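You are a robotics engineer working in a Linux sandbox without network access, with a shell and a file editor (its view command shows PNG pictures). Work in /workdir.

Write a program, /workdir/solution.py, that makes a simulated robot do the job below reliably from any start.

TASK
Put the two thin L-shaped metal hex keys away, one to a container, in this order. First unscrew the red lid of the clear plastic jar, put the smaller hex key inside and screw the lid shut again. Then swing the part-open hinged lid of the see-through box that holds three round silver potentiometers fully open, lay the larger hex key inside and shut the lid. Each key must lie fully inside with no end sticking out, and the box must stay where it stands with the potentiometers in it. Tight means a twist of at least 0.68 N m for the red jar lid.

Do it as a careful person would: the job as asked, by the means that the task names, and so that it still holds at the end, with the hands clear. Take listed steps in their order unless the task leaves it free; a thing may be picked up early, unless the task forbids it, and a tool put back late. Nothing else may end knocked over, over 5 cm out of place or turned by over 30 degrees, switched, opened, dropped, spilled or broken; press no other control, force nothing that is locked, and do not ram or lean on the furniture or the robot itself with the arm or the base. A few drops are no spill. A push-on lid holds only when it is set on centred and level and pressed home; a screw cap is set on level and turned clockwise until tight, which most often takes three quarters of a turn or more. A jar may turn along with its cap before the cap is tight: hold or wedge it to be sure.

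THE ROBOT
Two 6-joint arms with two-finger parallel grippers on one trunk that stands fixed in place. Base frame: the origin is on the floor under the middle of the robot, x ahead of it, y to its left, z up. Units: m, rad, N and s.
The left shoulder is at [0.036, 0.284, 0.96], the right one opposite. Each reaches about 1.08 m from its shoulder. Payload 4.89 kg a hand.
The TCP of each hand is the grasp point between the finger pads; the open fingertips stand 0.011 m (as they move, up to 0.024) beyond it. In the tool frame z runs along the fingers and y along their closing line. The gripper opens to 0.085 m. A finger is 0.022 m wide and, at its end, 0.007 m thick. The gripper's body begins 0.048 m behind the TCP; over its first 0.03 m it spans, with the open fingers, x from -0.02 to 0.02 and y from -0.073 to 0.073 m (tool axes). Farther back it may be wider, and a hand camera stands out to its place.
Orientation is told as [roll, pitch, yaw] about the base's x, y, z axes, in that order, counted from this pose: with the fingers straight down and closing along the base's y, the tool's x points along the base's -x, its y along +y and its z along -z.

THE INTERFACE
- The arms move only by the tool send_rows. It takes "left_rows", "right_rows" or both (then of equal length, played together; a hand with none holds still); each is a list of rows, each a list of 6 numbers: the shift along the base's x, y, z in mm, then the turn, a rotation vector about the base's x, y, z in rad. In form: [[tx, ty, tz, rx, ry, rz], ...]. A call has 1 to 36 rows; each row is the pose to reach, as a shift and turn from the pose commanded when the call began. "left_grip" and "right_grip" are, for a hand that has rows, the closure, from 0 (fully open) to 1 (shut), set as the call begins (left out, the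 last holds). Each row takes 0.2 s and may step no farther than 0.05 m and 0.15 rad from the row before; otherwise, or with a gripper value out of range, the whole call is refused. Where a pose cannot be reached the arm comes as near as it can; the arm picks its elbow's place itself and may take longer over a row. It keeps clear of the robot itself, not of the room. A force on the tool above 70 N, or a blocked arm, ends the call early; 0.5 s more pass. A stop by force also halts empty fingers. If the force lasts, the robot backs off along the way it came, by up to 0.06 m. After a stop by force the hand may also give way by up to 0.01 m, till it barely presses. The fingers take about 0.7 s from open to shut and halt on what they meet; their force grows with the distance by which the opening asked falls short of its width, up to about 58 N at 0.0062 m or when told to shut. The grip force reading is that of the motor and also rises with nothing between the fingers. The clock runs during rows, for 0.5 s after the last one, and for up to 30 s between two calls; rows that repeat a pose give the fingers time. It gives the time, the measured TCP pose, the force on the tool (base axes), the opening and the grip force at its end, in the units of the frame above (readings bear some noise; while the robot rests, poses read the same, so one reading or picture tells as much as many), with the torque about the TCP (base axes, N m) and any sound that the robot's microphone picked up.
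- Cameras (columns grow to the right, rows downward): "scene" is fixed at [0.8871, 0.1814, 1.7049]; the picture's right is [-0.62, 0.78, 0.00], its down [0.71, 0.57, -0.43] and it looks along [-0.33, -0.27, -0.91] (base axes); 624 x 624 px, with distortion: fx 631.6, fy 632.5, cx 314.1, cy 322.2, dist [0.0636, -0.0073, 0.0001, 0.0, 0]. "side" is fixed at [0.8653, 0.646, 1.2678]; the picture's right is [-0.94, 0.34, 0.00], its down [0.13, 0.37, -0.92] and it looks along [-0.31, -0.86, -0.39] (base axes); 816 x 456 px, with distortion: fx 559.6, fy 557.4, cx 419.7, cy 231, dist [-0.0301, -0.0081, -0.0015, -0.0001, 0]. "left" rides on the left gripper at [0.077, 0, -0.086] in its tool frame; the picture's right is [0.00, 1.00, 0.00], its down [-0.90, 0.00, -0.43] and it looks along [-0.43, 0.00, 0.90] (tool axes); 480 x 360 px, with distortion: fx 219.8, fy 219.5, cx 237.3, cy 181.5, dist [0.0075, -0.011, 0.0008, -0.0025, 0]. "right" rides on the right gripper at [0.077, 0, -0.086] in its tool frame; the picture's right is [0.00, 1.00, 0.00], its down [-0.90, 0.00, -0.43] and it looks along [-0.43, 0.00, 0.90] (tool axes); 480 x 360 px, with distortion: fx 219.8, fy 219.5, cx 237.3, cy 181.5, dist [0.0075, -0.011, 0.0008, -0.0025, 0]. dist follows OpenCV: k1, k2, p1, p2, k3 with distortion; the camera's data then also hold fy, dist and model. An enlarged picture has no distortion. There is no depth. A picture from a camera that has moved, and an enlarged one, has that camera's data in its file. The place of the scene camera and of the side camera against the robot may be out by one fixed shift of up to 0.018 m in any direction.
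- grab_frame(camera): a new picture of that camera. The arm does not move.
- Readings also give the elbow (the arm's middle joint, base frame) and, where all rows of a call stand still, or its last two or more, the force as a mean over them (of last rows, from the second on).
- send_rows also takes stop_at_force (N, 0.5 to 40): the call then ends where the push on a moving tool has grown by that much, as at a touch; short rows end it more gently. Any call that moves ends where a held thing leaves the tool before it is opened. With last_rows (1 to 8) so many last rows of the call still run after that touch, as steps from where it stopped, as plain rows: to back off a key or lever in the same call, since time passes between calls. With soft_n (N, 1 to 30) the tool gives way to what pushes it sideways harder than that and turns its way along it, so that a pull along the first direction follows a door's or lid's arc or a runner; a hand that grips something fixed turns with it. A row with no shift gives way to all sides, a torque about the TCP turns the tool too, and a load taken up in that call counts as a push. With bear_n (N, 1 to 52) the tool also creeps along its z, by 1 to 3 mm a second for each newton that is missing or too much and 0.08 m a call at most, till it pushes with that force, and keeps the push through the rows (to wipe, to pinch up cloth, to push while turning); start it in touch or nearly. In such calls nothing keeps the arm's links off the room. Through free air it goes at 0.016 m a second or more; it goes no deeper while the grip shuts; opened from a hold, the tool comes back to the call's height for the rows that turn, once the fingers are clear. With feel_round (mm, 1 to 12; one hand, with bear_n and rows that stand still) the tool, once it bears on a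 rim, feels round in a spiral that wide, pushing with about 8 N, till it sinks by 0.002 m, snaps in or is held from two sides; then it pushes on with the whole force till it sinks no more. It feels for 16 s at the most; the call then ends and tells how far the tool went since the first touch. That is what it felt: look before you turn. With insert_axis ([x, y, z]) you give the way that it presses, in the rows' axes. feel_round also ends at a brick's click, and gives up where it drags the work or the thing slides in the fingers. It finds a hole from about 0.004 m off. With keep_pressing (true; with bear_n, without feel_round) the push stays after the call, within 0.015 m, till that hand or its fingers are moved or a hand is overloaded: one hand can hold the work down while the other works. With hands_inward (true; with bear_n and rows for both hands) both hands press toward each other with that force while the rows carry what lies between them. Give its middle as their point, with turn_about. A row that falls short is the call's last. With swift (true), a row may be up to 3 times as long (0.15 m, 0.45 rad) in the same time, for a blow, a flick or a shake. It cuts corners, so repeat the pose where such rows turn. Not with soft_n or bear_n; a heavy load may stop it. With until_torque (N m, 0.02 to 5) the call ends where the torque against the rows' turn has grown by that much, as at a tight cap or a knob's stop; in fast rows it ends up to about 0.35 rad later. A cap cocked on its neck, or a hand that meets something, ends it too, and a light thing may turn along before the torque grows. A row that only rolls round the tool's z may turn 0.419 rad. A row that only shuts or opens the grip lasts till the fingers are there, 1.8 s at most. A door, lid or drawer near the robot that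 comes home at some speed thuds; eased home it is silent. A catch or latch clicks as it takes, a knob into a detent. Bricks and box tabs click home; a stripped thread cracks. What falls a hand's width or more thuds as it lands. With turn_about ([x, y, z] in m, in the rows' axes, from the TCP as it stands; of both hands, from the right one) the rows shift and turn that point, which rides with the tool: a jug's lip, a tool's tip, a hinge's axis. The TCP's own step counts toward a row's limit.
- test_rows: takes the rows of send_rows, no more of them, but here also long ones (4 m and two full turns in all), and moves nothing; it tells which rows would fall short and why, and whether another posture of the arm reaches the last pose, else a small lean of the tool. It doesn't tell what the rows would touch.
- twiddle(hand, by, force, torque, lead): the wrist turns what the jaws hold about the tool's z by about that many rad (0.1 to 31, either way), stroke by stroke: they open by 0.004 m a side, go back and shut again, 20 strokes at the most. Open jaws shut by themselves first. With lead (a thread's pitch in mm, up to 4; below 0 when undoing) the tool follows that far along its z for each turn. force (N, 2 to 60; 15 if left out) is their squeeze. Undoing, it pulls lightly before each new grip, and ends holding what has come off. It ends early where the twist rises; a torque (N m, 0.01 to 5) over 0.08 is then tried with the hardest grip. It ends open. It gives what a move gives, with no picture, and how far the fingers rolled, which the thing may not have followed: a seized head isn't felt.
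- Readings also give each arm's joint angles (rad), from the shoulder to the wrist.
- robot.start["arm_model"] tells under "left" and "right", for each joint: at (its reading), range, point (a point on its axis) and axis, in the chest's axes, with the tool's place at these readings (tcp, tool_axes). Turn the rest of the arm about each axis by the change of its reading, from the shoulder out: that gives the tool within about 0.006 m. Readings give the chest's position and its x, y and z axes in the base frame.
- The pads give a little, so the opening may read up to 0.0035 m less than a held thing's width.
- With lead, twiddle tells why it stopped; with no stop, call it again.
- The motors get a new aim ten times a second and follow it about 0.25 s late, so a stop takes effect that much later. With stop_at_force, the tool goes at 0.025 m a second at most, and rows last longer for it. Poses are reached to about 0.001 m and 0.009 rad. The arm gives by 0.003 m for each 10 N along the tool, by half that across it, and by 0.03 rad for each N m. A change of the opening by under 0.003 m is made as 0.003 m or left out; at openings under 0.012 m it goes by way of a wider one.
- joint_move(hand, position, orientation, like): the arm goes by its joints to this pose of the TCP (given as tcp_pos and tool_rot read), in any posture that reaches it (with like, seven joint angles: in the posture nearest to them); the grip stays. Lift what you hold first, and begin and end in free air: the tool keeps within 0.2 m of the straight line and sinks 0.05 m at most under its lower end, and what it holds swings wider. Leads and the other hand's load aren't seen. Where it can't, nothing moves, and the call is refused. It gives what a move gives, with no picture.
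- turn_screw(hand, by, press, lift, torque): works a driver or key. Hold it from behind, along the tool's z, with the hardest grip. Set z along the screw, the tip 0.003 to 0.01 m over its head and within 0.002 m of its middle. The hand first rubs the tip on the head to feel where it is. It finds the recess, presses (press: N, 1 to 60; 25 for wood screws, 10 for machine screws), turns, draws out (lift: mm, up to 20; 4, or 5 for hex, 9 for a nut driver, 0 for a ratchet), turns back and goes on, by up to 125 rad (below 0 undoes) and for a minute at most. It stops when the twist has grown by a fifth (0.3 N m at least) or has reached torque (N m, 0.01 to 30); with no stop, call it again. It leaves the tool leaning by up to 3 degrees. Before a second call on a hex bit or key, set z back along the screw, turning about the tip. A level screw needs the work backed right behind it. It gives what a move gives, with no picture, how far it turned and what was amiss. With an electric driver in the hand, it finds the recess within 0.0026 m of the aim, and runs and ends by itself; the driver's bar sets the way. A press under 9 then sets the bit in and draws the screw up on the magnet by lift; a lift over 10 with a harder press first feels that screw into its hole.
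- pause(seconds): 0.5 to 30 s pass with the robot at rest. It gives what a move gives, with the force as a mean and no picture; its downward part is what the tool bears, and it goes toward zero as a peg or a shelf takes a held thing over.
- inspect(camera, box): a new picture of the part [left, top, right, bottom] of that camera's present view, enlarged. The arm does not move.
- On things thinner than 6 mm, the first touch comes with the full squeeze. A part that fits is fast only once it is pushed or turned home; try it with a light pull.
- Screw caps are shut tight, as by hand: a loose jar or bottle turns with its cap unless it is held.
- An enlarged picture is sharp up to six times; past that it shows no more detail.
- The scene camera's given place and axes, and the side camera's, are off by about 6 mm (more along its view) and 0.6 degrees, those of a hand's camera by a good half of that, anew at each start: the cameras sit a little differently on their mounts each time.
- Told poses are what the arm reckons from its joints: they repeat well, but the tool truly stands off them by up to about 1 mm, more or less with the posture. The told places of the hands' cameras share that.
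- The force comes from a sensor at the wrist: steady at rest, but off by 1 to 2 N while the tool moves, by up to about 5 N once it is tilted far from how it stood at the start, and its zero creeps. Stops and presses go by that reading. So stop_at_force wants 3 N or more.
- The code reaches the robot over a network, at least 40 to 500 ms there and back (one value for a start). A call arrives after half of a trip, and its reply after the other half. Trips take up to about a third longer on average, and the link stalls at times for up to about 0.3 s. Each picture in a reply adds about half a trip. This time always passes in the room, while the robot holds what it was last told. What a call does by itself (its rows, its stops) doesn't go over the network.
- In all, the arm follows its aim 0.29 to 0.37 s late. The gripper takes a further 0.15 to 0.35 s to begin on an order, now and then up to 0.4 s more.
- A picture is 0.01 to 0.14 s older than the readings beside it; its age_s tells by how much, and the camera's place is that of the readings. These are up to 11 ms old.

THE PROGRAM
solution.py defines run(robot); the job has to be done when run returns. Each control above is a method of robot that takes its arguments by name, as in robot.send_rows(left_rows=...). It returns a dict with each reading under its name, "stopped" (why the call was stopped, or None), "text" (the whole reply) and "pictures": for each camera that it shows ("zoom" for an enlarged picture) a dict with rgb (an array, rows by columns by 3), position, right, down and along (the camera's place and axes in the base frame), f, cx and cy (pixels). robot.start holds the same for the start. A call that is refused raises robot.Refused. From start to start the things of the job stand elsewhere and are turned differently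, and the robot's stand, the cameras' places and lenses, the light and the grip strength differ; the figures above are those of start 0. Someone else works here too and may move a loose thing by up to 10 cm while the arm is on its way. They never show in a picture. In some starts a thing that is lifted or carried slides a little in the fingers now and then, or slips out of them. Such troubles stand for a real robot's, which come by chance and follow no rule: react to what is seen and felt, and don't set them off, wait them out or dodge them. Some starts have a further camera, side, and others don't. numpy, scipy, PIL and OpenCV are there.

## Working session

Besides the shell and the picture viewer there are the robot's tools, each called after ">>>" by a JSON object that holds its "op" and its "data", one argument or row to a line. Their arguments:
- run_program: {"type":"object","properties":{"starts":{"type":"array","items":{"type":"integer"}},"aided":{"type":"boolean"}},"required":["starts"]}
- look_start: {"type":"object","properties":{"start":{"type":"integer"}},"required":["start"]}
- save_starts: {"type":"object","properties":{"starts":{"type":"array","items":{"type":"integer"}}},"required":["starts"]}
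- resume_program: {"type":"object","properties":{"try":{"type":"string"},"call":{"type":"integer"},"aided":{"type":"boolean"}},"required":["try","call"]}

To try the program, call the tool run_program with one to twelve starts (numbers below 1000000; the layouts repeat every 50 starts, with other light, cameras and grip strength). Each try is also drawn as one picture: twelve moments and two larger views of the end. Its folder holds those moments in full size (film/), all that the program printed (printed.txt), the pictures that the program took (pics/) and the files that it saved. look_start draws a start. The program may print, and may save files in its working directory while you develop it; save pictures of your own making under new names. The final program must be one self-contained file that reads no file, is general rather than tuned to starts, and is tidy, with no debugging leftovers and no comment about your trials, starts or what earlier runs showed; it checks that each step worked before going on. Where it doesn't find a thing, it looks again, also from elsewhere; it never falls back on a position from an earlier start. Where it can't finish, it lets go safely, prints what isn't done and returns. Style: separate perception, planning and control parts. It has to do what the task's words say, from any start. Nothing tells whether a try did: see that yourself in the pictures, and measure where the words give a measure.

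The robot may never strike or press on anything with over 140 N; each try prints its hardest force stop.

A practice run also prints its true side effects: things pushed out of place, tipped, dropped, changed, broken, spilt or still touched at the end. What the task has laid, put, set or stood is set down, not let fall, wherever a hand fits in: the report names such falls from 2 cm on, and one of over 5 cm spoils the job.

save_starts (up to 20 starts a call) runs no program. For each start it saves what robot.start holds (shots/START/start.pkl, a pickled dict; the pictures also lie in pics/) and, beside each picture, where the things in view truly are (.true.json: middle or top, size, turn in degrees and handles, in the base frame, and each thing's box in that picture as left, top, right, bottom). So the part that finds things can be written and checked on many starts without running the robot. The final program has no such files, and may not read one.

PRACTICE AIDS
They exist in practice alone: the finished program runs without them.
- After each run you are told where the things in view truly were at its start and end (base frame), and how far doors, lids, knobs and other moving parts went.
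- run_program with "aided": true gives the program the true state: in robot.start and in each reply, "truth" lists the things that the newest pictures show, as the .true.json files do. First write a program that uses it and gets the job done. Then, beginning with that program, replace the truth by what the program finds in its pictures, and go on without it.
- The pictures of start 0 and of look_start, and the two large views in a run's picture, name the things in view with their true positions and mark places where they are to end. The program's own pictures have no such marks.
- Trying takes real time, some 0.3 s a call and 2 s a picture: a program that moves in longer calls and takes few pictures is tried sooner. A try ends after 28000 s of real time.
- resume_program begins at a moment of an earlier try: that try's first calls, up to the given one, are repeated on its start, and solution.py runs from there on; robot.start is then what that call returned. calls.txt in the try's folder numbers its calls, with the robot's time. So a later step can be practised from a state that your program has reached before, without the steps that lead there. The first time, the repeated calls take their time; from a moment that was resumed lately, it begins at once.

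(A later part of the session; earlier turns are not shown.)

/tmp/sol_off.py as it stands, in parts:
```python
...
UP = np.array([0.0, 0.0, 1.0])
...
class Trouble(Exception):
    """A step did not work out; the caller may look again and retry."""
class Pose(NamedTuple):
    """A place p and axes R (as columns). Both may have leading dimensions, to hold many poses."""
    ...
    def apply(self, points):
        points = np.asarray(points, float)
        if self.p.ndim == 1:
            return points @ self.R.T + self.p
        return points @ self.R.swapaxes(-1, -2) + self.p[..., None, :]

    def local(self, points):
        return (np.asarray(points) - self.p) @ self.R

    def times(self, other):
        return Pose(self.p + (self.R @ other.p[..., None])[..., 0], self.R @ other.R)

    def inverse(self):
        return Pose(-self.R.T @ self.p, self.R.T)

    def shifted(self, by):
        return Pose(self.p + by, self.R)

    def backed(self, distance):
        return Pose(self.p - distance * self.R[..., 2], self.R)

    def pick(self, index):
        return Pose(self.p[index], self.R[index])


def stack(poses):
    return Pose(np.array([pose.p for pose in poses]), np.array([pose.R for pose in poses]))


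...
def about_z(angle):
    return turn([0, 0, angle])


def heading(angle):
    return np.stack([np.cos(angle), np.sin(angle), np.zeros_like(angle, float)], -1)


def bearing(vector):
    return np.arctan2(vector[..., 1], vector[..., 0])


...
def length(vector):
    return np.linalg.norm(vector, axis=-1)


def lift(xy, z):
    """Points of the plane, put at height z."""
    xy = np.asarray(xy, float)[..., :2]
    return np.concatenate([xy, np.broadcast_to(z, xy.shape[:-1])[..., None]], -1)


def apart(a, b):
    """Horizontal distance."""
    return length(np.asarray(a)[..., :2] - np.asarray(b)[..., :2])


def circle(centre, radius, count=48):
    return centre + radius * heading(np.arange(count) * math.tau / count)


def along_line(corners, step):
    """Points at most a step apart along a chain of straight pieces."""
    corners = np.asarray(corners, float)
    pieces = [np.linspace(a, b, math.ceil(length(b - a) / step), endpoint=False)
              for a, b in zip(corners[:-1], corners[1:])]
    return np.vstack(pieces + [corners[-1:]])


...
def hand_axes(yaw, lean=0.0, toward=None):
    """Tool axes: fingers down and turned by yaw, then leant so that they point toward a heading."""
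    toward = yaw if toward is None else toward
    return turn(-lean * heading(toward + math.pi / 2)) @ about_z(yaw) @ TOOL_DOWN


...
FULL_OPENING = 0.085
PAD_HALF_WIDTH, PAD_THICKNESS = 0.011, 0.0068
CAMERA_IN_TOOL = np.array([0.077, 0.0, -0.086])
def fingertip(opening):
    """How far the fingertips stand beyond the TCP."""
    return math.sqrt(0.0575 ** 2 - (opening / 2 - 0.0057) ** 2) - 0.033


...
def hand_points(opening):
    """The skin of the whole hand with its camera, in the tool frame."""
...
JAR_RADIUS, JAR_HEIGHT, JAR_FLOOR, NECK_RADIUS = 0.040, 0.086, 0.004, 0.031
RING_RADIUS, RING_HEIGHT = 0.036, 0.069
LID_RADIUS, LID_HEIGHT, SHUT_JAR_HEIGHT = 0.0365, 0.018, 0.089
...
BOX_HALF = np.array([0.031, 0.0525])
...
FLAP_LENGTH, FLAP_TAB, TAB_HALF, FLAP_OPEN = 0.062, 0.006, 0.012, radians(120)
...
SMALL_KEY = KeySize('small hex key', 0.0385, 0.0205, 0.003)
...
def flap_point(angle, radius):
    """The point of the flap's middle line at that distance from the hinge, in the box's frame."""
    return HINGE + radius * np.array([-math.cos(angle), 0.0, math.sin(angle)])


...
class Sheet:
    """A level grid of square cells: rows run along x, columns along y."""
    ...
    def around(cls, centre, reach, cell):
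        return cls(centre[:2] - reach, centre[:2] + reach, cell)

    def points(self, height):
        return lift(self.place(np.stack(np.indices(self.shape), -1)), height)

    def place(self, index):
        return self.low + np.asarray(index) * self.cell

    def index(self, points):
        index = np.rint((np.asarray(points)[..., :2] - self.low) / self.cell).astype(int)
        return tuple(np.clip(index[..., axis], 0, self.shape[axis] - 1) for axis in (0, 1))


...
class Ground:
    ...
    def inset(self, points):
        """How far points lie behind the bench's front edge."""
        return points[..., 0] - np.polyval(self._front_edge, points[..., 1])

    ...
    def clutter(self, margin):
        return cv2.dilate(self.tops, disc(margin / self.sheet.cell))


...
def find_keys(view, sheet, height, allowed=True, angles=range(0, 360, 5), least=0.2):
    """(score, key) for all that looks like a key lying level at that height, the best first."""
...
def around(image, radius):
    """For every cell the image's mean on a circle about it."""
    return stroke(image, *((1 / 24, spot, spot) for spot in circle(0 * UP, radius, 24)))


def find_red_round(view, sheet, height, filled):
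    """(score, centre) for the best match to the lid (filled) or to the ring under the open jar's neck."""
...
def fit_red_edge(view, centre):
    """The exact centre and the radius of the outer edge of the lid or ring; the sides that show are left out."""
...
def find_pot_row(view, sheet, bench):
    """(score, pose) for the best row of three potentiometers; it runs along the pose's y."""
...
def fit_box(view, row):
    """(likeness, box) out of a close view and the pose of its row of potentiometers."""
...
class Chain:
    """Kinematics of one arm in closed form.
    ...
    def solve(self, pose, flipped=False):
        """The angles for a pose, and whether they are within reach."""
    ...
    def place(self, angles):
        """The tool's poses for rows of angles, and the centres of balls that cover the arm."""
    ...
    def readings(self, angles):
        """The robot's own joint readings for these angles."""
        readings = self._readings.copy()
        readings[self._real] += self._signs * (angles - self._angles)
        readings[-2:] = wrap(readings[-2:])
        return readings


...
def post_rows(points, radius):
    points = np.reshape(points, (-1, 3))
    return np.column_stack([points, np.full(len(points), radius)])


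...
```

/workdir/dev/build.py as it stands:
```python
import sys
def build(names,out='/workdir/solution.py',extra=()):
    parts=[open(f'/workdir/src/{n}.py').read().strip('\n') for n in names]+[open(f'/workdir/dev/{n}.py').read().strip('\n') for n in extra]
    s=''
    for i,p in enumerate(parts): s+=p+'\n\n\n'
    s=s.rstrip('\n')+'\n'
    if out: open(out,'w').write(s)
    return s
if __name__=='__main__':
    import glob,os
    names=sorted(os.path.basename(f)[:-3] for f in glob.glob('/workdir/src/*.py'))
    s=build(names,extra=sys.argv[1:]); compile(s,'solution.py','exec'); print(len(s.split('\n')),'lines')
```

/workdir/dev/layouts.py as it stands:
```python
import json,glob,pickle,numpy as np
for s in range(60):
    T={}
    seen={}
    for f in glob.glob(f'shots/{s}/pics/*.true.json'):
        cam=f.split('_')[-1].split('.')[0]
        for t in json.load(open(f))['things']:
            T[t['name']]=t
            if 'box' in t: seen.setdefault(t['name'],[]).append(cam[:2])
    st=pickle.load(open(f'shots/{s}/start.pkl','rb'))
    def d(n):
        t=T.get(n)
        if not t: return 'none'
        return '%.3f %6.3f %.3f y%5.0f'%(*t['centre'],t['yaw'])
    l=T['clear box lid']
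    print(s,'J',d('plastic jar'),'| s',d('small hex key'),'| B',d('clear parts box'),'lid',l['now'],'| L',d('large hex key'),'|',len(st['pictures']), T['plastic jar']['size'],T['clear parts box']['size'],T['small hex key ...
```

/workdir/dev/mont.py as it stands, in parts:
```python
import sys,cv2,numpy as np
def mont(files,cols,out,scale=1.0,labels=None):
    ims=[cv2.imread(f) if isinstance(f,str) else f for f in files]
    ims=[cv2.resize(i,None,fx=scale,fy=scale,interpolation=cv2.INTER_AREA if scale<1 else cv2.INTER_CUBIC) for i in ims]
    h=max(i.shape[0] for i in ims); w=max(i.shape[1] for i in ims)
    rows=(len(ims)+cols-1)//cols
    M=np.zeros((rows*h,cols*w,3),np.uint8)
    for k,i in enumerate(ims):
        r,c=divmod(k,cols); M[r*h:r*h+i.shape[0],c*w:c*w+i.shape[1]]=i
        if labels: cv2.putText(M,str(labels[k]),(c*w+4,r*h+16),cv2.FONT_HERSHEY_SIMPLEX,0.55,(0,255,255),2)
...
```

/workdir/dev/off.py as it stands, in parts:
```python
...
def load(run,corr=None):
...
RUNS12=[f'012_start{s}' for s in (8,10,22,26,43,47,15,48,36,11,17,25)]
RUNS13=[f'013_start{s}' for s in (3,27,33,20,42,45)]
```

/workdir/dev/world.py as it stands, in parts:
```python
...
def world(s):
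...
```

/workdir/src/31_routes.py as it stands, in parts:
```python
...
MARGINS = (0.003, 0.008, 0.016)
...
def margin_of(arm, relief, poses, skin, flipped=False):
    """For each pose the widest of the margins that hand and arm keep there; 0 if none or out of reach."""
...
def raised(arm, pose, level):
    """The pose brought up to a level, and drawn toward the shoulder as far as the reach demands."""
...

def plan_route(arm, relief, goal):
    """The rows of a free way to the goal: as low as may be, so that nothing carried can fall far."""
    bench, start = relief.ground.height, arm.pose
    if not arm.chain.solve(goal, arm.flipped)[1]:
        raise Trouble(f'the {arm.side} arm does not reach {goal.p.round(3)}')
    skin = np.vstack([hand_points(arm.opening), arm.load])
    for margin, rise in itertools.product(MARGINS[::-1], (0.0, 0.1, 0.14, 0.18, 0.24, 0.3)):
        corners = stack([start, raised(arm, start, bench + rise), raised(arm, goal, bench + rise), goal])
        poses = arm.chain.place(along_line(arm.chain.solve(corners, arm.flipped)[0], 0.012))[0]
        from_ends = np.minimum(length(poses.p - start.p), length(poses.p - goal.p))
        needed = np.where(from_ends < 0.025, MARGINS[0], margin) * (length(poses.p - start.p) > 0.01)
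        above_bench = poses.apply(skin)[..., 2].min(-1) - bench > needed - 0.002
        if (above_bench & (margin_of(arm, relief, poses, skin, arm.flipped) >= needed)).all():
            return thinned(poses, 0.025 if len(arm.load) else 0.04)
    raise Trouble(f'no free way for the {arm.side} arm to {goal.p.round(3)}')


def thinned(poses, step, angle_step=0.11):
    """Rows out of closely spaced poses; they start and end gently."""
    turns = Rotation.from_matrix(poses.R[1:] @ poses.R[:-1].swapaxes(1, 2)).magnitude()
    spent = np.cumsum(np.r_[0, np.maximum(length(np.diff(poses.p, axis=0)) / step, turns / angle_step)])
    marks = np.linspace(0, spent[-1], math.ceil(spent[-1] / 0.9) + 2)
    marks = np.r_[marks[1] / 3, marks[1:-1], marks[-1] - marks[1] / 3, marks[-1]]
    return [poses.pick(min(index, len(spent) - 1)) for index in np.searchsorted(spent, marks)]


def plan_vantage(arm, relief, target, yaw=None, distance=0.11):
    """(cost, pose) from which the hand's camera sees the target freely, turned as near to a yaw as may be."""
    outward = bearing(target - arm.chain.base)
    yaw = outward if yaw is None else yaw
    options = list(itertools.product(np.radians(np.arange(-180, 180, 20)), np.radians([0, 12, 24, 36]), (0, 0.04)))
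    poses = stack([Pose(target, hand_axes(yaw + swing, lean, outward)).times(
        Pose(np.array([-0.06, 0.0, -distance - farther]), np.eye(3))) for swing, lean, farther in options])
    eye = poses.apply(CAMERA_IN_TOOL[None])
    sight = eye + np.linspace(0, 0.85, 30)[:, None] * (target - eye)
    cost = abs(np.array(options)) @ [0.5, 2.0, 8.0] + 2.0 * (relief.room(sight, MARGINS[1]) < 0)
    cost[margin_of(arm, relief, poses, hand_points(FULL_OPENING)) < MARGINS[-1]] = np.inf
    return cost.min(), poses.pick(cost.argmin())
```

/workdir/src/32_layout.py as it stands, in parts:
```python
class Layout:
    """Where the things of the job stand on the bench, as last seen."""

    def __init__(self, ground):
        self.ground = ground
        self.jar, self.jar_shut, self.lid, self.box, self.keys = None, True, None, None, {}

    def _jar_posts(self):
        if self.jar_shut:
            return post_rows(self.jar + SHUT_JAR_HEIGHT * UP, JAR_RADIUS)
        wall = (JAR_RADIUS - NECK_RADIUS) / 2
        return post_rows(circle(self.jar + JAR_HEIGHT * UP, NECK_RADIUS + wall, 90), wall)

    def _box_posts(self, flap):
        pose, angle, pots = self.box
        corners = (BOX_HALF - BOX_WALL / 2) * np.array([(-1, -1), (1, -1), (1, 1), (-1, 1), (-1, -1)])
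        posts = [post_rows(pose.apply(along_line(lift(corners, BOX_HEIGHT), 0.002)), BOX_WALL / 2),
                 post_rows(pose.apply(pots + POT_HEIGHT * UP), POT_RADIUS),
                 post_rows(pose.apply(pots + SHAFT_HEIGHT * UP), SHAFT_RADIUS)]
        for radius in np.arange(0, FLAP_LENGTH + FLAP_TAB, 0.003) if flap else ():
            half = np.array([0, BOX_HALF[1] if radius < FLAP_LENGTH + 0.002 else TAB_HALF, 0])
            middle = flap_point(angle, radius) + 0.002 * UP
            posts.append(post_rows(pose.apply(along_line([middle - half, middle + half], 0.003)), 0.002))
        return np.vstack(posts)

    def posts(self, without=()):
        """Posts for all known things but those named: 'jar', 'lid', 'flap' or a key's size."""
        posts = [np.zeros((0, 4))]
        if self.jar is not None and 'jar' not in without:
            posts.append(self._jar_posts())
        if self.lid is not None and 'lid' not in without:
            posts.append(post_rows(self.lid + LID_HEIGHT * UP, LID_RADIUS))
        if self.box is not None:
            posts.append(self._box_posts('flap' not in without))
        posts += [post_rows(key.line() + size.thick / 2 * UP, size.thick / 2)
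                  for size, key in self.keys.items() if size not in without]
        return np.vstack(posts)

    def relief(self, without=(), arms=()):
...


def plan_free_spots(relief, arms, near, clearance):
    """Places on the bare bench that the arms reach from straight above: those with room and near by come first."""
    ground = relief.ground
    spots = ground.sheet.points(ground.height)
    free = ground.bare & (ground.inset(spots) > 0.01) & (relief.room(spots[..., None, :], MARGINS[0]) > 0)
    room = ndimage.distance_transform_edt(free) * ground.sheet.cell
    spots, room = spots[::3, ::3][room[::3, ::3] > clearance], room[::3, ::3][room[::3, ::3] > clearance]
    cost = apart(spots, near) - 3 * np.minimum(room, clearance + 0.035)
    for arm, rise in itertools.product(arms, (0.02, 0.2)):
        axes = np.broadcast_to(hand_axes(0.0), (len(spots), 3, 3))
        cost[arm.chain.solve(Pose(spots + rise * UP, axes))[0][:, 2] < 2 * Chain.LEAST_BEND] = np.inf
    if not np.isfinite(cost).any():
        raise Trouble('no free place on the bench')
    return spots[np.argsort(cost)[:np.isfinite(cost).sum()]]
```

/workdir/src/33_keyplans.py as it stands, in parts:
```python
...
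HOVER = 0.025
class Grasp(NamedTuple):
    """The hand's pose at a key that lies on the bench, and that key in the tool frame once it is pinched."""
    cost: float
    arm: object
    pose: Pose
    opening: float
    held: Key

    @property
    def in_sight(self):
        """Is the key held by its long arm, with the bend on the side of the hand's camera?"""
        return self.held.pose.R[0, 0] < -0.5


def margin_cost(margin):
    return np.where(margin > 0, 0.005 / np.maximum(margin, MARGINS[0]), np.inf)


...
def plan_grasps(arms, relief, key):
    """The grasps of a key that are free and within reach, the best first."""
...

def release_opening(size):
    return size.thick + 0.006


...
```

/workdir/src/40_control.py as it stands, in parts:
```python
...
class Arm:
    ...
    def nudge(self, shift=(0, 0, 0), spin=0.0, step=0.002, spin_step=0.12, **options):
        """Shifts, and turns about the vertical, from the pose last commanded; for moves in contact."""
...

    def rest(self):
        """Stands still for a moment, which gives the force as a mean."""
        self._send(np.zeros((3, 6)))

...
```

```bash
cd /workdir && python - <<'E'
s=open('src/31_routes.py').read()
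a=s.index('def plan_route'); b=s.index('def thinned')
s=s[:a]+'''def sweep(arm, *corners):
    """Closely spaced poses of the way on which the joints turn evenly from the present pose through the corners."""
    return arm.chain.place(along_line(arm.chain.solve(stack([arm.pose, *corners]), arm.flipped)[0], 0.012))[0]


def plan_route(arm, relief, goal):
    """The rows of a free way to the goal: low with a load, so that it cannot fall far, and else well above all."""
    bench, start = relief.ground.height, arm.pose
    if not arm.chain.solve(goal, arm.flipped)[1]:
        raise Trouble(f'the {arm.side} arm does not reach {goal.p.round(3)}')
    skin = np.vstack([hand_points(arm.opening), arm.load])
    rises = (0.0, 0.1, 0.14, 0.18, 0.24, 0.3)[0 if len(arm.load) or apart(start.p, goal.p) < 0.1 else 2:]
    for margin, rise in itertools.product(MARGINS[::-1], rises):
        poses = sweep(arm, raised(arm, start, bench + rise), raised(arm, goal, bench + rise), goal)
        from_ends = np.minimum(length(poses.p - start.p), length(poses.p - goal.p))
        needed = np.where(from_ends < 0.025, MARGINS[0], margin) * (length(poses.p - start.p) > 0.01)
        above_bench = poses.apply(skin)[..., 2].min(-1) - bench > needed - 0.002
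        if (above_bench & (margin_of(arm, relief, poses, skin, arm.flipped) >= needed)).all():
            return thinned(poses, 0.025 if len(arm.load) else 0.04)
    raise Trouble(f'no free way for the {arm.side} arm to {goal.p.round(3)}')


'''+s[b:]
a=s.index('def plan_vantage')
s=s[:a]+'''def plan_vantage(arm, relief, target, distance, yaw=None):
    """(cost, pose) from which the hand's camera sees the target freely, turned as near to a yaw as may be."""
    outward = bearing(target - arm.chain.base)
    yaw = outward if yaw is None else yaw
    options = list(itertools.product(np.radians(np.arange(-180, 180, 20)), np.radians([0, 12, 24, 36]), (0, 0.04)))
    poses = stack([Pose(target, hand_axes(yaw + swing, lean, outward)).times(
        Pose(np.array([-0.06, 0.0, -distance - farther]), np.eye(3))) for swing, lean, farther in options])
    eye = poses.apply(CAMERA_IN_TOOL[None])
    sight = eye + np.linspace(0, 0.75, 30)[:, None] * (target - eye)
    cost = abs(np.array(options)) @ [0.5, 2.0, 8.0] + 2.0 * (relief.room(sight, MARGINS[1]) < 0)
    cost[margin_of(arm, relief, poses, hand_points(FULL_OPENING)) < MARGINS[-1]] = np.inf
    return cost.min(), poses.pick(cost.argmin())


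def park_pose(arm, bench):
    return Pose(np.array([0.45, math.copysign(0.45, arm.chain.base[1]), bench + 0.34]), hand_axes(0.0))


def survey_poses(arm, bench):
    """Two pairs of poses for stereo views of the arm's half of the bench, and a lower one between them."""
    sign = np.sign(arm.chain.base[1])
    middle = 0.15 * sign - 0.05
    return [Pose(np.array([x, middle + sign * aside, bench + rise]), hand_axes(-sign * radians(yaw), radians(lean), 0.0))
            for x, aside, rise, yaw, lean in ((0.7, 0.04, 0.34, 0, 0), (0.7, -0.04, 0.34, 0, 0), (0.74, 0, 0.26, 90, 0),
                                              (0.74, -0.04, 0.39, 155, 35), (0.74, 0.04, 0.39, 155, 35))]
'''
open('src/31_routes.py','w').write(s)

s=open('src/32_layout.py').read()
a=s.index('def plan_free_spots')
s=s[:a]+'''def free_spots(relief, near, clearance):
    """Places on the bare bench with that much room about them: those with more room and near by come first."""
    ground = relief.ground
    spots = ground.sheet.points(ground.height)
    free = ground.bare & (ground.inset(spots) > 0) & (relief.room(spots[..., None, :], MARGINS[0]) > 0)
    room = ndimage.distance_transform_edt(free)[::3, ::3] * ground.sheet.cell
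    spots, room = spots[::3, ::3][room > clearance], room[room > clearance]
    return spots[np.argsort(apart(spots, near) - 3 * np.minimum(room, clearance + 0.035))]
'''
open('src/32_layout.py','w').write(s)

s=open('src/33_keyplans.py').read()
a=s.index('    @property\n    def in_sight'); b=s.index('def margin_cost')
s=s[:a]+'''    @property
    def tidy(self):
        """Is the key held level by its long arm, with the bend in sight of the hand's camera?"""
        return self.held.pose.R[0, 0] < -0.999


'''+s[b:]
a=s.index('def release_opening')
s=s[:a]+'''def plan_handover(grasp, taker, relief):
    """The pose in which the grasp lays its key on a free spot, turned so that the taker can get a tidy hold of it."""
    key, skin = grasp.pose.times(grasp.held.pose), hand_points(0.02)
    spins = sorted(np.radians(np.arange(-180, 180, 20)), key=abs)
    for spot in free_spots(relief, key.p, 0.055):
        keys = [Pose(lift(spot, key.p[2]), about_z(spin) @ key.R) for spin in spins]
        lay = stack([pose.times(grasp.held.pose.inverse()) for pose in keys])
        take = stack([Pose(pose.apply([0.02, 0, 0.1]), hand_axes(bearing(pose.R[:, 0]))) for pose in keys])
        angles = taker.chain.solve(take)[0]
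        handy = (angles[:, 2] > 1.5 * Chain.LEAST_BEND) & (abs(angles[:, 5]) < 2.4)
        for arm, poses in ((grasp.arm, lay), (grasp.arm, lay.shifted(2 * HOVER * UP)), (taker, take.shifted(-0.08 * UP))):
            handy = handy & (margin_of(arm, relief, poses, skin) == MARGINS[-1]) if handy.any() else handy
        if handy.any():
            return lay.pick(handy.argmax())
    raise Trouble(f'no free place to lay the {grasp.held.size.name} down')


'''+s[a:]
open('src/33_keyplans.py','w').write(s)
E
cat > src/34_lidplans.py <<'E'
# ======================================================================================
# Planning: the jar's lid and the box's flap
# ======================================================================================

RUN_UP, STROKE, THREAD_PITCH = 0.07, radians(96), 0.003


class Hold(NamedTuple):
    """One hand holds the jar from the side, pointing along a way, while the other turns the lid from above."""
    holder: object
    turner: object
    way: float

    def holding(self, foot):
        return Pose(foot + 0.038 * UP, hand_axes(self.way + math.pi, radians(75), self.way)).backed(0.004)

    def ready(self, foot):
        """Where the holder changes its posture, in free air."""
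        return self.holding(foot).backed(0.18).shifted(0.17 * UP)

    def turning(self, top, share):
        """The turner's pose at the lid's top, at a share from 0 to 1 of a stroke that undoes it."""
        return Pose(top, hand_axes(self.way + (share - 0.5) * STROKE))


def plan_hold(arms, relief, foot):
    skin, options = hand_points(FULL_OPENING), []
    for (holder, turner), swing in itertools.product(itertools.permutations(arms), np.radians(np.arange(-40, 61, 10))):
        hold = Hold(holder, turner, bearing(foot - holder.chain.base) + swing)
        run_up = stack([hold.holding(foot).backed(way) for way in np.linspace(0, RUN_UP, 6)] + [hold.ready(foot)])
        strokes = stack([hold.turning(foot + (SHUT_JAR_HEIGHT + rise) * UP, share)
                         for rise in (0.0, 0.04) for share in np.linspace(0, 1, 9)])
        margins = margin_of(holder, relief, run_up, skin, flipped=True), margin_of(turner, relief, strokes, skin)
        options.append((sum(margin_cost(margin.min()) for margin in margins) + abs(swing - 0.15), hold))
    cost, hold = min(options, key=lambda option: option[0])
    if np.isinf(cost):
        raise Trouble('the hands find no room at the jar')
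    return hold


def plan_lid_grip(arm, relief, top, yaw):
    """(cost, pose) of the open hand about a lid with that top, turned as near to a yaw as may be."""
    swings, skin = np.radians(np.arange(-180, 180, 15)), hand_points(FULL_OPENING)
    poses = stack([Pose(top, hand_axes(yaw + swing)) for swing in swings])
    margin = np.minimum(*(margin_of(arm, relief, poses.shifted(rise * UP), skin) for rise in (0.0, 0.05)))
    cost = margin_cost(margin) + 0.4 * abs(swings)
    return cost.min(), poses.pick(cost.argmin())


def plan_lid_rest(arm, relief, foot):
    """The pose in which the hand lays the lid on a free spot near the jar."""
    for spot in free_spots(relief, foot - 0.05 * heading(0.0), 0.055)[:400]:
        if arm.chain.solve(Pose(spot + 0.16 * UP, hand_axes(0.0)))[0][2] > 2 * Chain.LEAST_BEND:
            cost, pose = plan_lid_grip(arm, relief, spot + LID_HEIGHT * UP, bearing(-arm.pose.R[:, 0]))
            if cost < 1.0:
                return pose
    raise Trouble('no free place for the jar lid')


def flap_push(arms, relief, box, leans, corner_side, corner_path):
    """(arm, poses) that lead a corner of the shut fingertips along a path in the box's frame; it depends on the lean."""
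    corner, skin = np.array([corner_side * PAD_HALF_WIDTH, 0, fingertip(0)]), hand_points(0.0)
    for lean, arm in itertools.product(np.radians(leans), sorted(arms, key=lambda arm: apart(arm.chain.base, box.pose.p))):
        axes = box.pose.R @ hand_axes(0.0, lean)
        poses = [Pose(place - axes @ corner, axes) for place in box.pose.apply(corner_path(lean))]
        if margin_of(arm, relief, stack(poses), skin).all():
            return arm, poses
    raise Trouble('no hand reaches the lid of the box')


def plan_flap_opening(arms, relief, box, beyond):
    """The fingertips come in under the flap, push it back to its stop (or that far beyond) and draw away."""
    first, last = max(box.angle - radians(15), radians(25)), FLAP_OPEN - radians(1.5) + beyond
    arc = [flap_point(angle, 0.052) for angle in np.linspace(first, last, 2 + math.ceil((last - first) / 0.1))]
    entry = np.linspace(arc[0] + (-0.04, 0, 0.013), arc[0], 5)
    exit_ = np.linspace(arc[-1], arc[-1] + (-0.035, 0, 0.03), 5)
    return flap_push(arms, relief, box, (50, 42, 34, 58), -1, lambda lean: np.vstack([entry, arc, exit_]))


def plan_flap_closing(arms, relief, box):
    """The fingertips come down behind the flap and draw it forward, without sliding on it, until it is nearly shut."""
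    def corner_path(lean):
        reach, overlap, fingers = FLAP_LENGTH + FLAP_TAB, 0.012, hand_axes(0.0, lean)[:, 2]
        arc = [flap_point(angle, reach) + overlap * fingers if angle > math.pi / 2 - lean else
               flap_point(angle, reach - overlap) for angle in np.arange(box.angle + radians(10), radians(8), -0.09)]
        return np.vstack([np.linspace(arc[0] + 0.035 * UP, arc[0], 5), arc])

    return flap_push(arms, relief, box, (12, 18, 24, 30, 36, 42), 1, corner_path)
E
cat > /tmp/h.py <<'E'
exec(open('/workdir/dev/world.py').read())
def lean(p): return math.degrees(math.acos(min(1,-p.R[2,2])))
seen=set()
for s in (map(int,sys.argv[1:]) if sys.argv[1:] else range(50)):
    rig,L=world(s); o=''; arms=list(rig.arms.values()); t=time.time()
    try:
        h=plan_hold(arms,L.relief(['jar']),L.jar); o+='%s %.0f'%(h.holder.side[0],math.degrees(h.way))
        class A: pass
        f=A(); f.chain=h.holder.chain; f.pose=h.holding(L.jar); f.flipped=True; f.opening=0.08
        p=plan_lid_rest(h.turner,L.relief([],[f]),L.jar); o+=' lid %s'%(1000*(p.p-L.jar)[:2]).round(0)
        a,ps=plan_flap_opening(arms,L.relief(['flap']),L.box,0); o+=' open %s %.0f'%(a.side[0],lean(ps[0]))
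        L.box=L.box._replace(angle=FLAP_OPEN)
        a,ps=plan_flap_closing(arms,L.relief(['flap']),L.box); o+=' close %s %.0f'%(a.side[0],lean(ps[0]))
        L.box=L.box._replace(angle=radians(50)); L.jar_shut=False; L.lid=lift(p.p,0.86)
        rel=L.relief([SMALL_KEY]); g=plan_grasps(arms,rel,L.keys[SMALL_KEY])[0]
        q=plan_handover(g,rig.arms['right'],rel); o+=' hand %s %s'%(g.arm.side[0],(1000*(q.p-L.jar)[:2]).round(0))
    except Trouble as e: o+=' !! %s'%e
    print(s,o,'%.1fs'%(time.time()-t))
E
timeout 500 python -u /tmp/h.py 0 1 3 4 5 8 10 15 16 17 22 26 27 33 39 48
```

```text
0 l -28 lid [ -46. -142.] open l 50 close l 18 hand r [-79.  65.] 0.8s
1  !! the hands find no room at the jar 0.1s
3 l -28 lid [ -46. -142.] open l 50 close l 18 hand r [-85.  92.] 0.8s
4 l -32 lid [ -44. -140.] open r 50 close r 12 hand l [-98. 299.] 0.7s
5 l -25 lid [ -34. -144.] open l 50 close l 12 hand l [-91. 206.] 0.8s
8 l -30 lid [-118.  -92.] open r 50 close r 18 hand r [ -18. -148.] 0.7s
10 l -26 lid [ -24. -142.] open l 50 close l 30 hand r [-86.  85.] 0.8s
15 l -25 lid [ -34. -144.] open l 50 close l 12 hand l [-104.   99.] 0.8s
16 l -28 lid [ -46. -142.] open l 50 close l 18 hand r [-88. 103.] 0.7s
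17 l -28 lid [ -46. -142.] open l 50 close l 18 hand r [-81.  90.] 0.8s
22 l -26 lid [ -24. -142.] open l 50 close l 30 hand l [-115.  257.] 0.9s
26 l -27 lid [ -44. -144.] open l 50 close l 12 hand r [-108.   76.] 0.8s
27 l -25 lid [ -34. -144.] open l 50 close l 12 hand l [-77.  86.] 0.8s
33 l -28 lid [ -46. -142.] open l 50 close l 18 hand r [-112.   86.] 0.8s
39 l -28 lid [ -46. -142.] open l 50 close l 18 hand l [-77. 318.] 0.8s
48 l -28 lid [ -46. -142.] open l 50 close l 18 hand r [-111.   80.] 0.8s
```

```bash
cd /workdir && cat > /tmp/a.py <<'E'
exec(open('/workdir/dev/world.py').read())
rig,L=world(1); print(L.jar,[k.pose.p for k in L.keys.values()])
rel=L.relief(['jar']); skin=hand_points(FULL_OPENING); foot=L.jar
h,t=rig.arms['left'],rig.arms['right']
for sw in range(-40,61,20):
    hold=Hold(h,t,bearing(foot-h.chain.base)+radians(sw))
    run_up = stack([hold.holding(foot).backed(way) for way in np.linspace(0, RUN_UP, 6)] + [hold.ready(foot)])
    strokes = stack([hold.turning(foot + (SHUT_JAR_HEIGHT + rise) * UP, share) for rise in (0.0, 0.04) for share in np.linspace(0, 1, 5)])
    print(sw,margin_of(h,rel,run_up,skin,True),margin_of(t,rel,strokes,skin),t.chain.solve(strokes)[0][[0,5],2])
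E
python /tmp/a.py; python dev/layouts.py 2>/dev/null | head -5; python - <<'E'
import json,glob,collections
c=collections.Counter()
for s in range(50):
    for f in glob.glob(f'/workdir/shots/{s}/pics/*scene*.true.json'):
        T={t['name']:t for t in json.load(open(f))['things']}
        c[tuple(round(x,2) for x in T['plastic jar']['centre'][:2])]+=1
print(c)
E
```

```text
[ 0.87 -0.22  0.86] [array([ 0.7716, -0.2578,  0.8615]), array([0.7558, 0.0195, 0.862 ])]
-40 [0. 0. 0. 0. 0. 0. 0.] [0.016 0.016 0.016 0.016 0.016 0.016 0.016 0.016 0.016 0.016] [0.755  0.6623]
-20 [0.    0.    0.    0.    0.    0.    0.016] [0.016 0.016 0.016 0.016 0.016 0.016 0.016 0.016 0.016 0.016] [0.755  0.6623]
0 [0.    0.016 0.016 0.016 0.016 0.016 0.016] [0.016 0.016 0.016 0.016 0.016 0.016 0.016 0.016 0.016 0.016] [0.755  0.6623]
20 [0.    0.    0.    0.016 0.016 0.016 0.016] [0.016 0.016 0.016 0.016 0.016 0.016 0.016 0.016 0.016 0.016] [0.755  0.6623]
40 [0. 0. 0. 0. 0. 0. 0.] [0.016 0.016 0.016 0.016 0.016 0.016 0.016 0.016 0.016 0.016] [0.755  0.6623]
60 [0. 0. 0. 0. 0. 0. 0.] [0.016 0.016 0.016 0.016 0.016 0.016 0.016 0.016 0.016 0.016] [0.755  0.6623]
0 J 0.820 -0.170 0.903 y  -90 | s 0.792 -0.084 0.862 y  159 | B 0.820  0.030 0.878 y  -90 lid 49.7 | L 0.741  0.186 0.862 y  -84 | 4 [0.08, 0.08, 0.086] [0.105, 0.062, 0.036] [0.035, 0.04] [0.053, 0.054]
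1 J 0.870 -0.220 0.903 y  -90 | s 0.760 -0.247 0.862 y  -34 | B 0.870 -0.020 0.878 y  -90 lid 49.7 | L 0.745 -0.002 0.862 y   77 | 4 [0.08, 0.08, 0.086] [0.105, 0.062, 0.036] [0.035, 0.04] [0.053, 0.054]
2 J 0.820 -0.170 0.903 y  -90 | s 0.715 -0.249 0.862 y  178 | B 0.820  0.030 0.878 y  -90 lid 49.7 | L 0.691 -0.086 0.862 y    3 | 4 [0.08, 0.08, 0.086] [0.105, 0.062, 0.036] [0.035, 0.04] [0.053, 0.054]
3 J 0.820 -0.170 0.903 y  -90 | s 0.910 -0.075 0.862 y  101 | B 0.820  0.030 0.878 y  -90 lid 49.7 | L 0.689  0.030 0.862 y   92 | 4 [0.08, 0.08, 0.086] [0.105, 0.062, 0.036] [0.035, 0.04] [0.053, 0.054]
4 J 0.770 -0.220 0.903 y  -90 | s 0.777  0.095 0.862 y   19 | B 0.770 -0.020 0.878 y  -90 lid 49.7 | L 0.768  0.174 0.862 y   73 | 4 [0.08, 0.08, 0.086] [0.105, 0.062, 0.036] [0.035, 0.04] [0.053, 0.054]
Counter({(0.82, -0.17): 17, (0.77, -0.17): 7, (0.82, -0.22): 6, (0.77, -0.22): 5, (0.87, -0.17): 5, (0.82, -0.12): 4, (0.87, -0.22): 2, (0.87, -0.12): 2, (0.77, -0.12): 2})
```

```bash
cd /workdir && cat > /tmp/a.py <<'E'
exec(open('/workdir/dev/world.py').read())
rig,L=world(1); h,t=rig.arms['left'],rig.arms['right']
for foot in (L.jar,L.jar+[0,0.05,0],L.jar+[-0.05,0,0]):
  for ln in(75,80):
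    o=[]
    for sw in range(-10,31,5):
        w=bearing(foot-h.chain.base)+radians(sw)
        p=Pose(foot + 0.038 * UP, hand_axes(w + math.pi, radians(ln), w)).backed(0.004)
        o.append(h.chain.solve(p,True)[0][2])
    print(foot,ln,np.round(o,2))
print(rig.readings['arm_model']['left']['range'])
E
python /tmp/a.py
```

```text
[ 0.87 -0.22  0.86] 75 [0.   0.   0.12 0.07 0.   0.   0.   0.   0.  ]
[ 0.87 -0.22  0.86] 80 [0.33 0.39 0.41 0.39 0.35 0.24 0.   0.   0.  ]
[ 0.87 -0.17  0.86] 75 [0.5  0.54 0.56 0.55 0.52 0.46 0.35 0.12 0.  ]
[ 0.87 -0.17  0.86] 80 [0.64 0.67 0.68 0.68 0.65 0.6  0.52 0.4  0.18]
[ 0.82 -0.22  0.86] 75 [0.58 0.62 0.63 0.63 0.6  0.54 0.46 0.31 0.  ]
[ 0.82 -0.22  0.86] 80 [0.7  0.73 0.74 0.74 0.71 0.67 0.6  0.5  0.34]
[[-2.96706, 2.96706], [-1.65806, 1.95477], [0.0, 0.0], [0.03491, 2.86234], [-1.15192, 4.76475], [-2.96706, 2.96706], [-3.05433, 3.05433]]
```

```bash
cd /workdir && python - <<'E'
s=open('src/34_lidplans.py').read()
s=s.replace('''    way: float

    def holding(self, foot):
        return Pose(foot + 0.038 * UP, hand_axes(self.way + math.pi, radians(75), self.way)).backed(0.004)
''','''    way: float
    lean: float

    def holding(self, foot):
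        """The holder's pose, as low on the jar as its wrist allows."""
        axes = hand_axes(self.way + math.pi, self.lean, self.way)
        return Pose(foot + (0.008 - (hand_points(FULL_OPENING) @ axes[2]).min()) * UP, axes).backed(0.004)
''').replace('''    for (holder, turner), swing in itertools.product(itertools.permutations(arms), np.radians(np.arange(-40, 61, 10))):
        hold = Hold(holder, turner, bearing(foot - holder.chain.base) + swing)
''','''    for (holder, turner), swing, lean in itertools.product(itertools.permutations(arms),
                                                           np.radians(np.arange(-40, 61, 10)), np.radians([75, 80])):
        hold = Hold(holder, turner, bearing(foot - holder.chain.base) + swing, lean)
''').replace("+ abs(swing - 0.15), hold))","+ abs(swing - 0.15) + 4 * lean, hold))")
open('src/34_lidplans.py','w').write(s)

s=open('src/32_layout.py').read()
a=s.index('class Layout'); b=s.index('    def _box_posts')
s=s[:a]+'''class Layout:
    """Where the things of the job stand, as last seen: the jar's foot, the top of its lid, the box and the keys."""

    def __init__(self, ground):
        self.ground = ground
        self.jar, self.lid, self.box, self.keys = None, None, None, {}

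    @property
    def jar_covered(self):
        return self.lid is not None and self.lid[2] > self.ground.height + JAR_HEIGHT

    def _jar_posts(self):
        wall = (JAR_RADIUS - NECK_RADIUS) / 2
        return post_rows(circle(self.jar + JAR_HEIGHT * UP, NECK_RADIUS + wall, 90), wall)

'''+s[b:]
s=s.replace("post_rows(self.lid + LID_HEIGHT * UP, LID_RADIUS)","post_rows(self.lid, LID_RADIUS)")
open('src/32_layout.py','w').write(s)

s=open('src/40_control.py').read()
s=s.replace('''    def rest(self):''','''    def touch_down(self, depth, force=4.0):
        """Sinks slowly, by that depth at the most; tells whether it met something."""
        return self.nudge(-depth * UP, stop_at_force=force) is not None

    def rest(self):''')
open('src/40_control.py','w').write(s)
E
cat > src/26_sights.py <<'E'
# ======================================================================================
# Perception: what to look for
#
# A sight spots its thing roughly in a wide view, as a list of (score, place on the bench), and
# measures it in a close view, which gives None if it isn't there.
# ======================================================================================

class Round(NamedTuple):
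    """The top of the lid (filled), or the ring of the open jar."""
    centre: np.ndarray
    filled: bool


class RoundSight(NamedTuple):
    name: str
    forms: tuple
    reach, distance = 0.065, 0.13

    @property
    def height(self):
        return np.mean([height for height, _ in self.forms])

    def spot(self, view, sheet, layout):
        bench = layout.ground.height
        found = [find_red_round(view, sheet, bench + height, filled) for height, filled in self.forms]
        return [(score, lift(centre, bench)) for score, centre in found if score > 0.3]

    def measure(self, view, place, layout):
        for height, filled in self.forms:
            score, centre = find_red_round(view, Sheet.around(place, self.reach, 0.001), place[2] + height, filled)
            edge = fit_red_edge(view, centre) if score > 0.4 else None
            if edge is not None:
                scale = (LID_RADIUS if filled else RING_RADIUS) / edge[1]
                by_size = view.pose.p + scale * (edge[0] - view.pose.p)
                if abs(by_size[2] - centre[2]) < 0.02:
                    return Round(by_size if filled and by_size[2] > centre[2] + 0.006 else edge[0], filled)
        return None


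class BoxSight:
    name, height, reach, distance = 'parts box', 0.018, 0.085, 0.13

    def spot(self, view, sheet, layout):
        score, row = find_pot_row(view, sheet, layout.ground.height)
        return [(score, row.p)] if score > 0.15 else []

    def measure(self, view, place, layout):
        score, row = find_pot_row(view, Sheet.around(place, 0.06, 0.0005), place[2])
        likeness, box = fit_box(view, row) if score > 0.25 else (0, None)
        return box if likeness > 0.3 else None


class KeySight(NamedTuple):
    size: KeySize
    height, reach, distance = 0.002, 0.06, 0.11

    @property
    def name(self):
        return self.size.name

    def _keys(self, view, sheet, layout, **options):
        level = layout.ground.height + self.size.thick / 2
        return find_keys(view, sheet, level, layout.open_bench(sheet.points(level)), **options)

    def spot(self, view, sheet, layout):
        return [(score - 0.15 * (key.size != self.size), lift(key.middle, layout.ground.height))
                for score, key in self._keys(view, sheet, layout, least=0.25)]

    def measure(self, view, place, layout):
        found = [key for _, key in self._keys(view, Sheet.around(place, self.reach, 0.0006), layout, least=0.3)
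                 if key.size == self.size and apart(key.middle, place) < self.reach - 0.035]
        if not found:
            return None
        degrees = round(math.degrees(bearing(found[0].pose.R[:, 0])))
        finer = self._keys(view, Sheet.around(found[0].middle, self.reach, 0.0005), layout,
                           angles=range(degrees - 4, degrees + 5))
        return next((key for _, key in finer if key.size == self.size and apart(key.pose.p, found[0].pose.p) < 0.003),
                    found[0])


JAR = RoundSight('jar', ((SHUT_JAR_HEIGHT, True), (RING_HEIGHT, False)))
LOOSE_LID = RoundSight('jar lid', ((LID_HEIGHT, True),))
BOX = BoxSight()
E
python - <<'E'
s=open('/workdir/src/32_layout.py').read()
s=s.replace('''    def _jar_posts(self):''','''    def open_bench(self, points):
        """Which points lie on the bench, outside the containers and the clutter."""
        free = (self.ground.inset(points) > -0.005) & (self.ground.tops[self.ground.sheet.index(points)] == 0)
        if self.jar is not None:
            free &= apart(points, self.jar) > JAR_RADIUS
        if self.box is not None:
            free &= (abs(self.box.pose.local(points)[..., :2]) > BOX_HALF).any(-1)
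        return free

    def _jar_posts(self):''')
open('/workdir/src/32_layout.py','w').write(s)
E
cat > /tmp/a.py <<'E'
exec(open('/workdir/dev/off.py').read())
cal=pickle.load(open('/tmp/cal.pkl','rb'))
for run in RUNS13+RUNS12:
    if run not in cal: continue
    corr={c:Pose(*v) for c,v in cal[run][0].items()}; V=load(run,corr); H=cal[run][1]; o=''
    for v in V:
        if 'key' in v.tag:
            c=lift(v.truth[v.tag]['centre'],H)
            f=find_keys(v,Sheet.around(c,0.06,0.0006),H+0.002,least=0.1)
            o+=' | '+v.tag[0]+' '+' '.join('%s%.2f'%(k.size.name[0],s) for s,k in f[:3])
    print(run,o)
E
timeout 300 python -u /tmp/a.py
```

```text
013_start3  | l l0.51 s0.20 l0.15
013_start27  | s s0.50 s0.22 l0.19 | l l0.71 s0.20 l0.15
013_start33  | l l0.53 s0.14 s0.12
013_start20  | l l0.66 l0.34 l0.18
013_start42  | s s0.54 l0.22 l0.16 | l l0.62 l0.17 l0.17
013_start45  | l l0.67 l0.17 l0.17
012_start8  | l l0.58 s0.16 l0.16 | s s0.44 l0.15 l0.14
012_start10  | l l0.50 s0.16 l0.16 | s s0.55 s0.16 s0.14
012_start22  | s s0.48 l0.15 s0.15 | l l0.68 l0.25 s0.13
012_start26  | l l0.46 l0.16 l0.15 | s s0.48 l0.14 l0.11
012_start43  | s s0.51 s0.46 l0.19 | l l0.53 s0.31 l0.23
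012_start47  | s s0.56 s0.12 s0.11 | l l0.40 l0.13 s0.13
012_start15  | s s0.54 l0.17 s0.16 | l l0.62 l0.16 s0.14
012_start48  | l l0.56 l0.13 s0.11 | s s0.46 l0.14 l0.14
012_start36  | s s0.58 l0.14 l0.12 | l l0.49 l0.16 s0.14
012_start11  | l l0.41 l0.21 l0.16 | s s0.50 s0.16 l0.16
012_start17  | s s0.62 l0.16 s0.14 | l l0.48 s0.15 s0.15
012_start25  | l l0.51 s0.14 s0.14 | s s0.53 l0.14 l0.13
```

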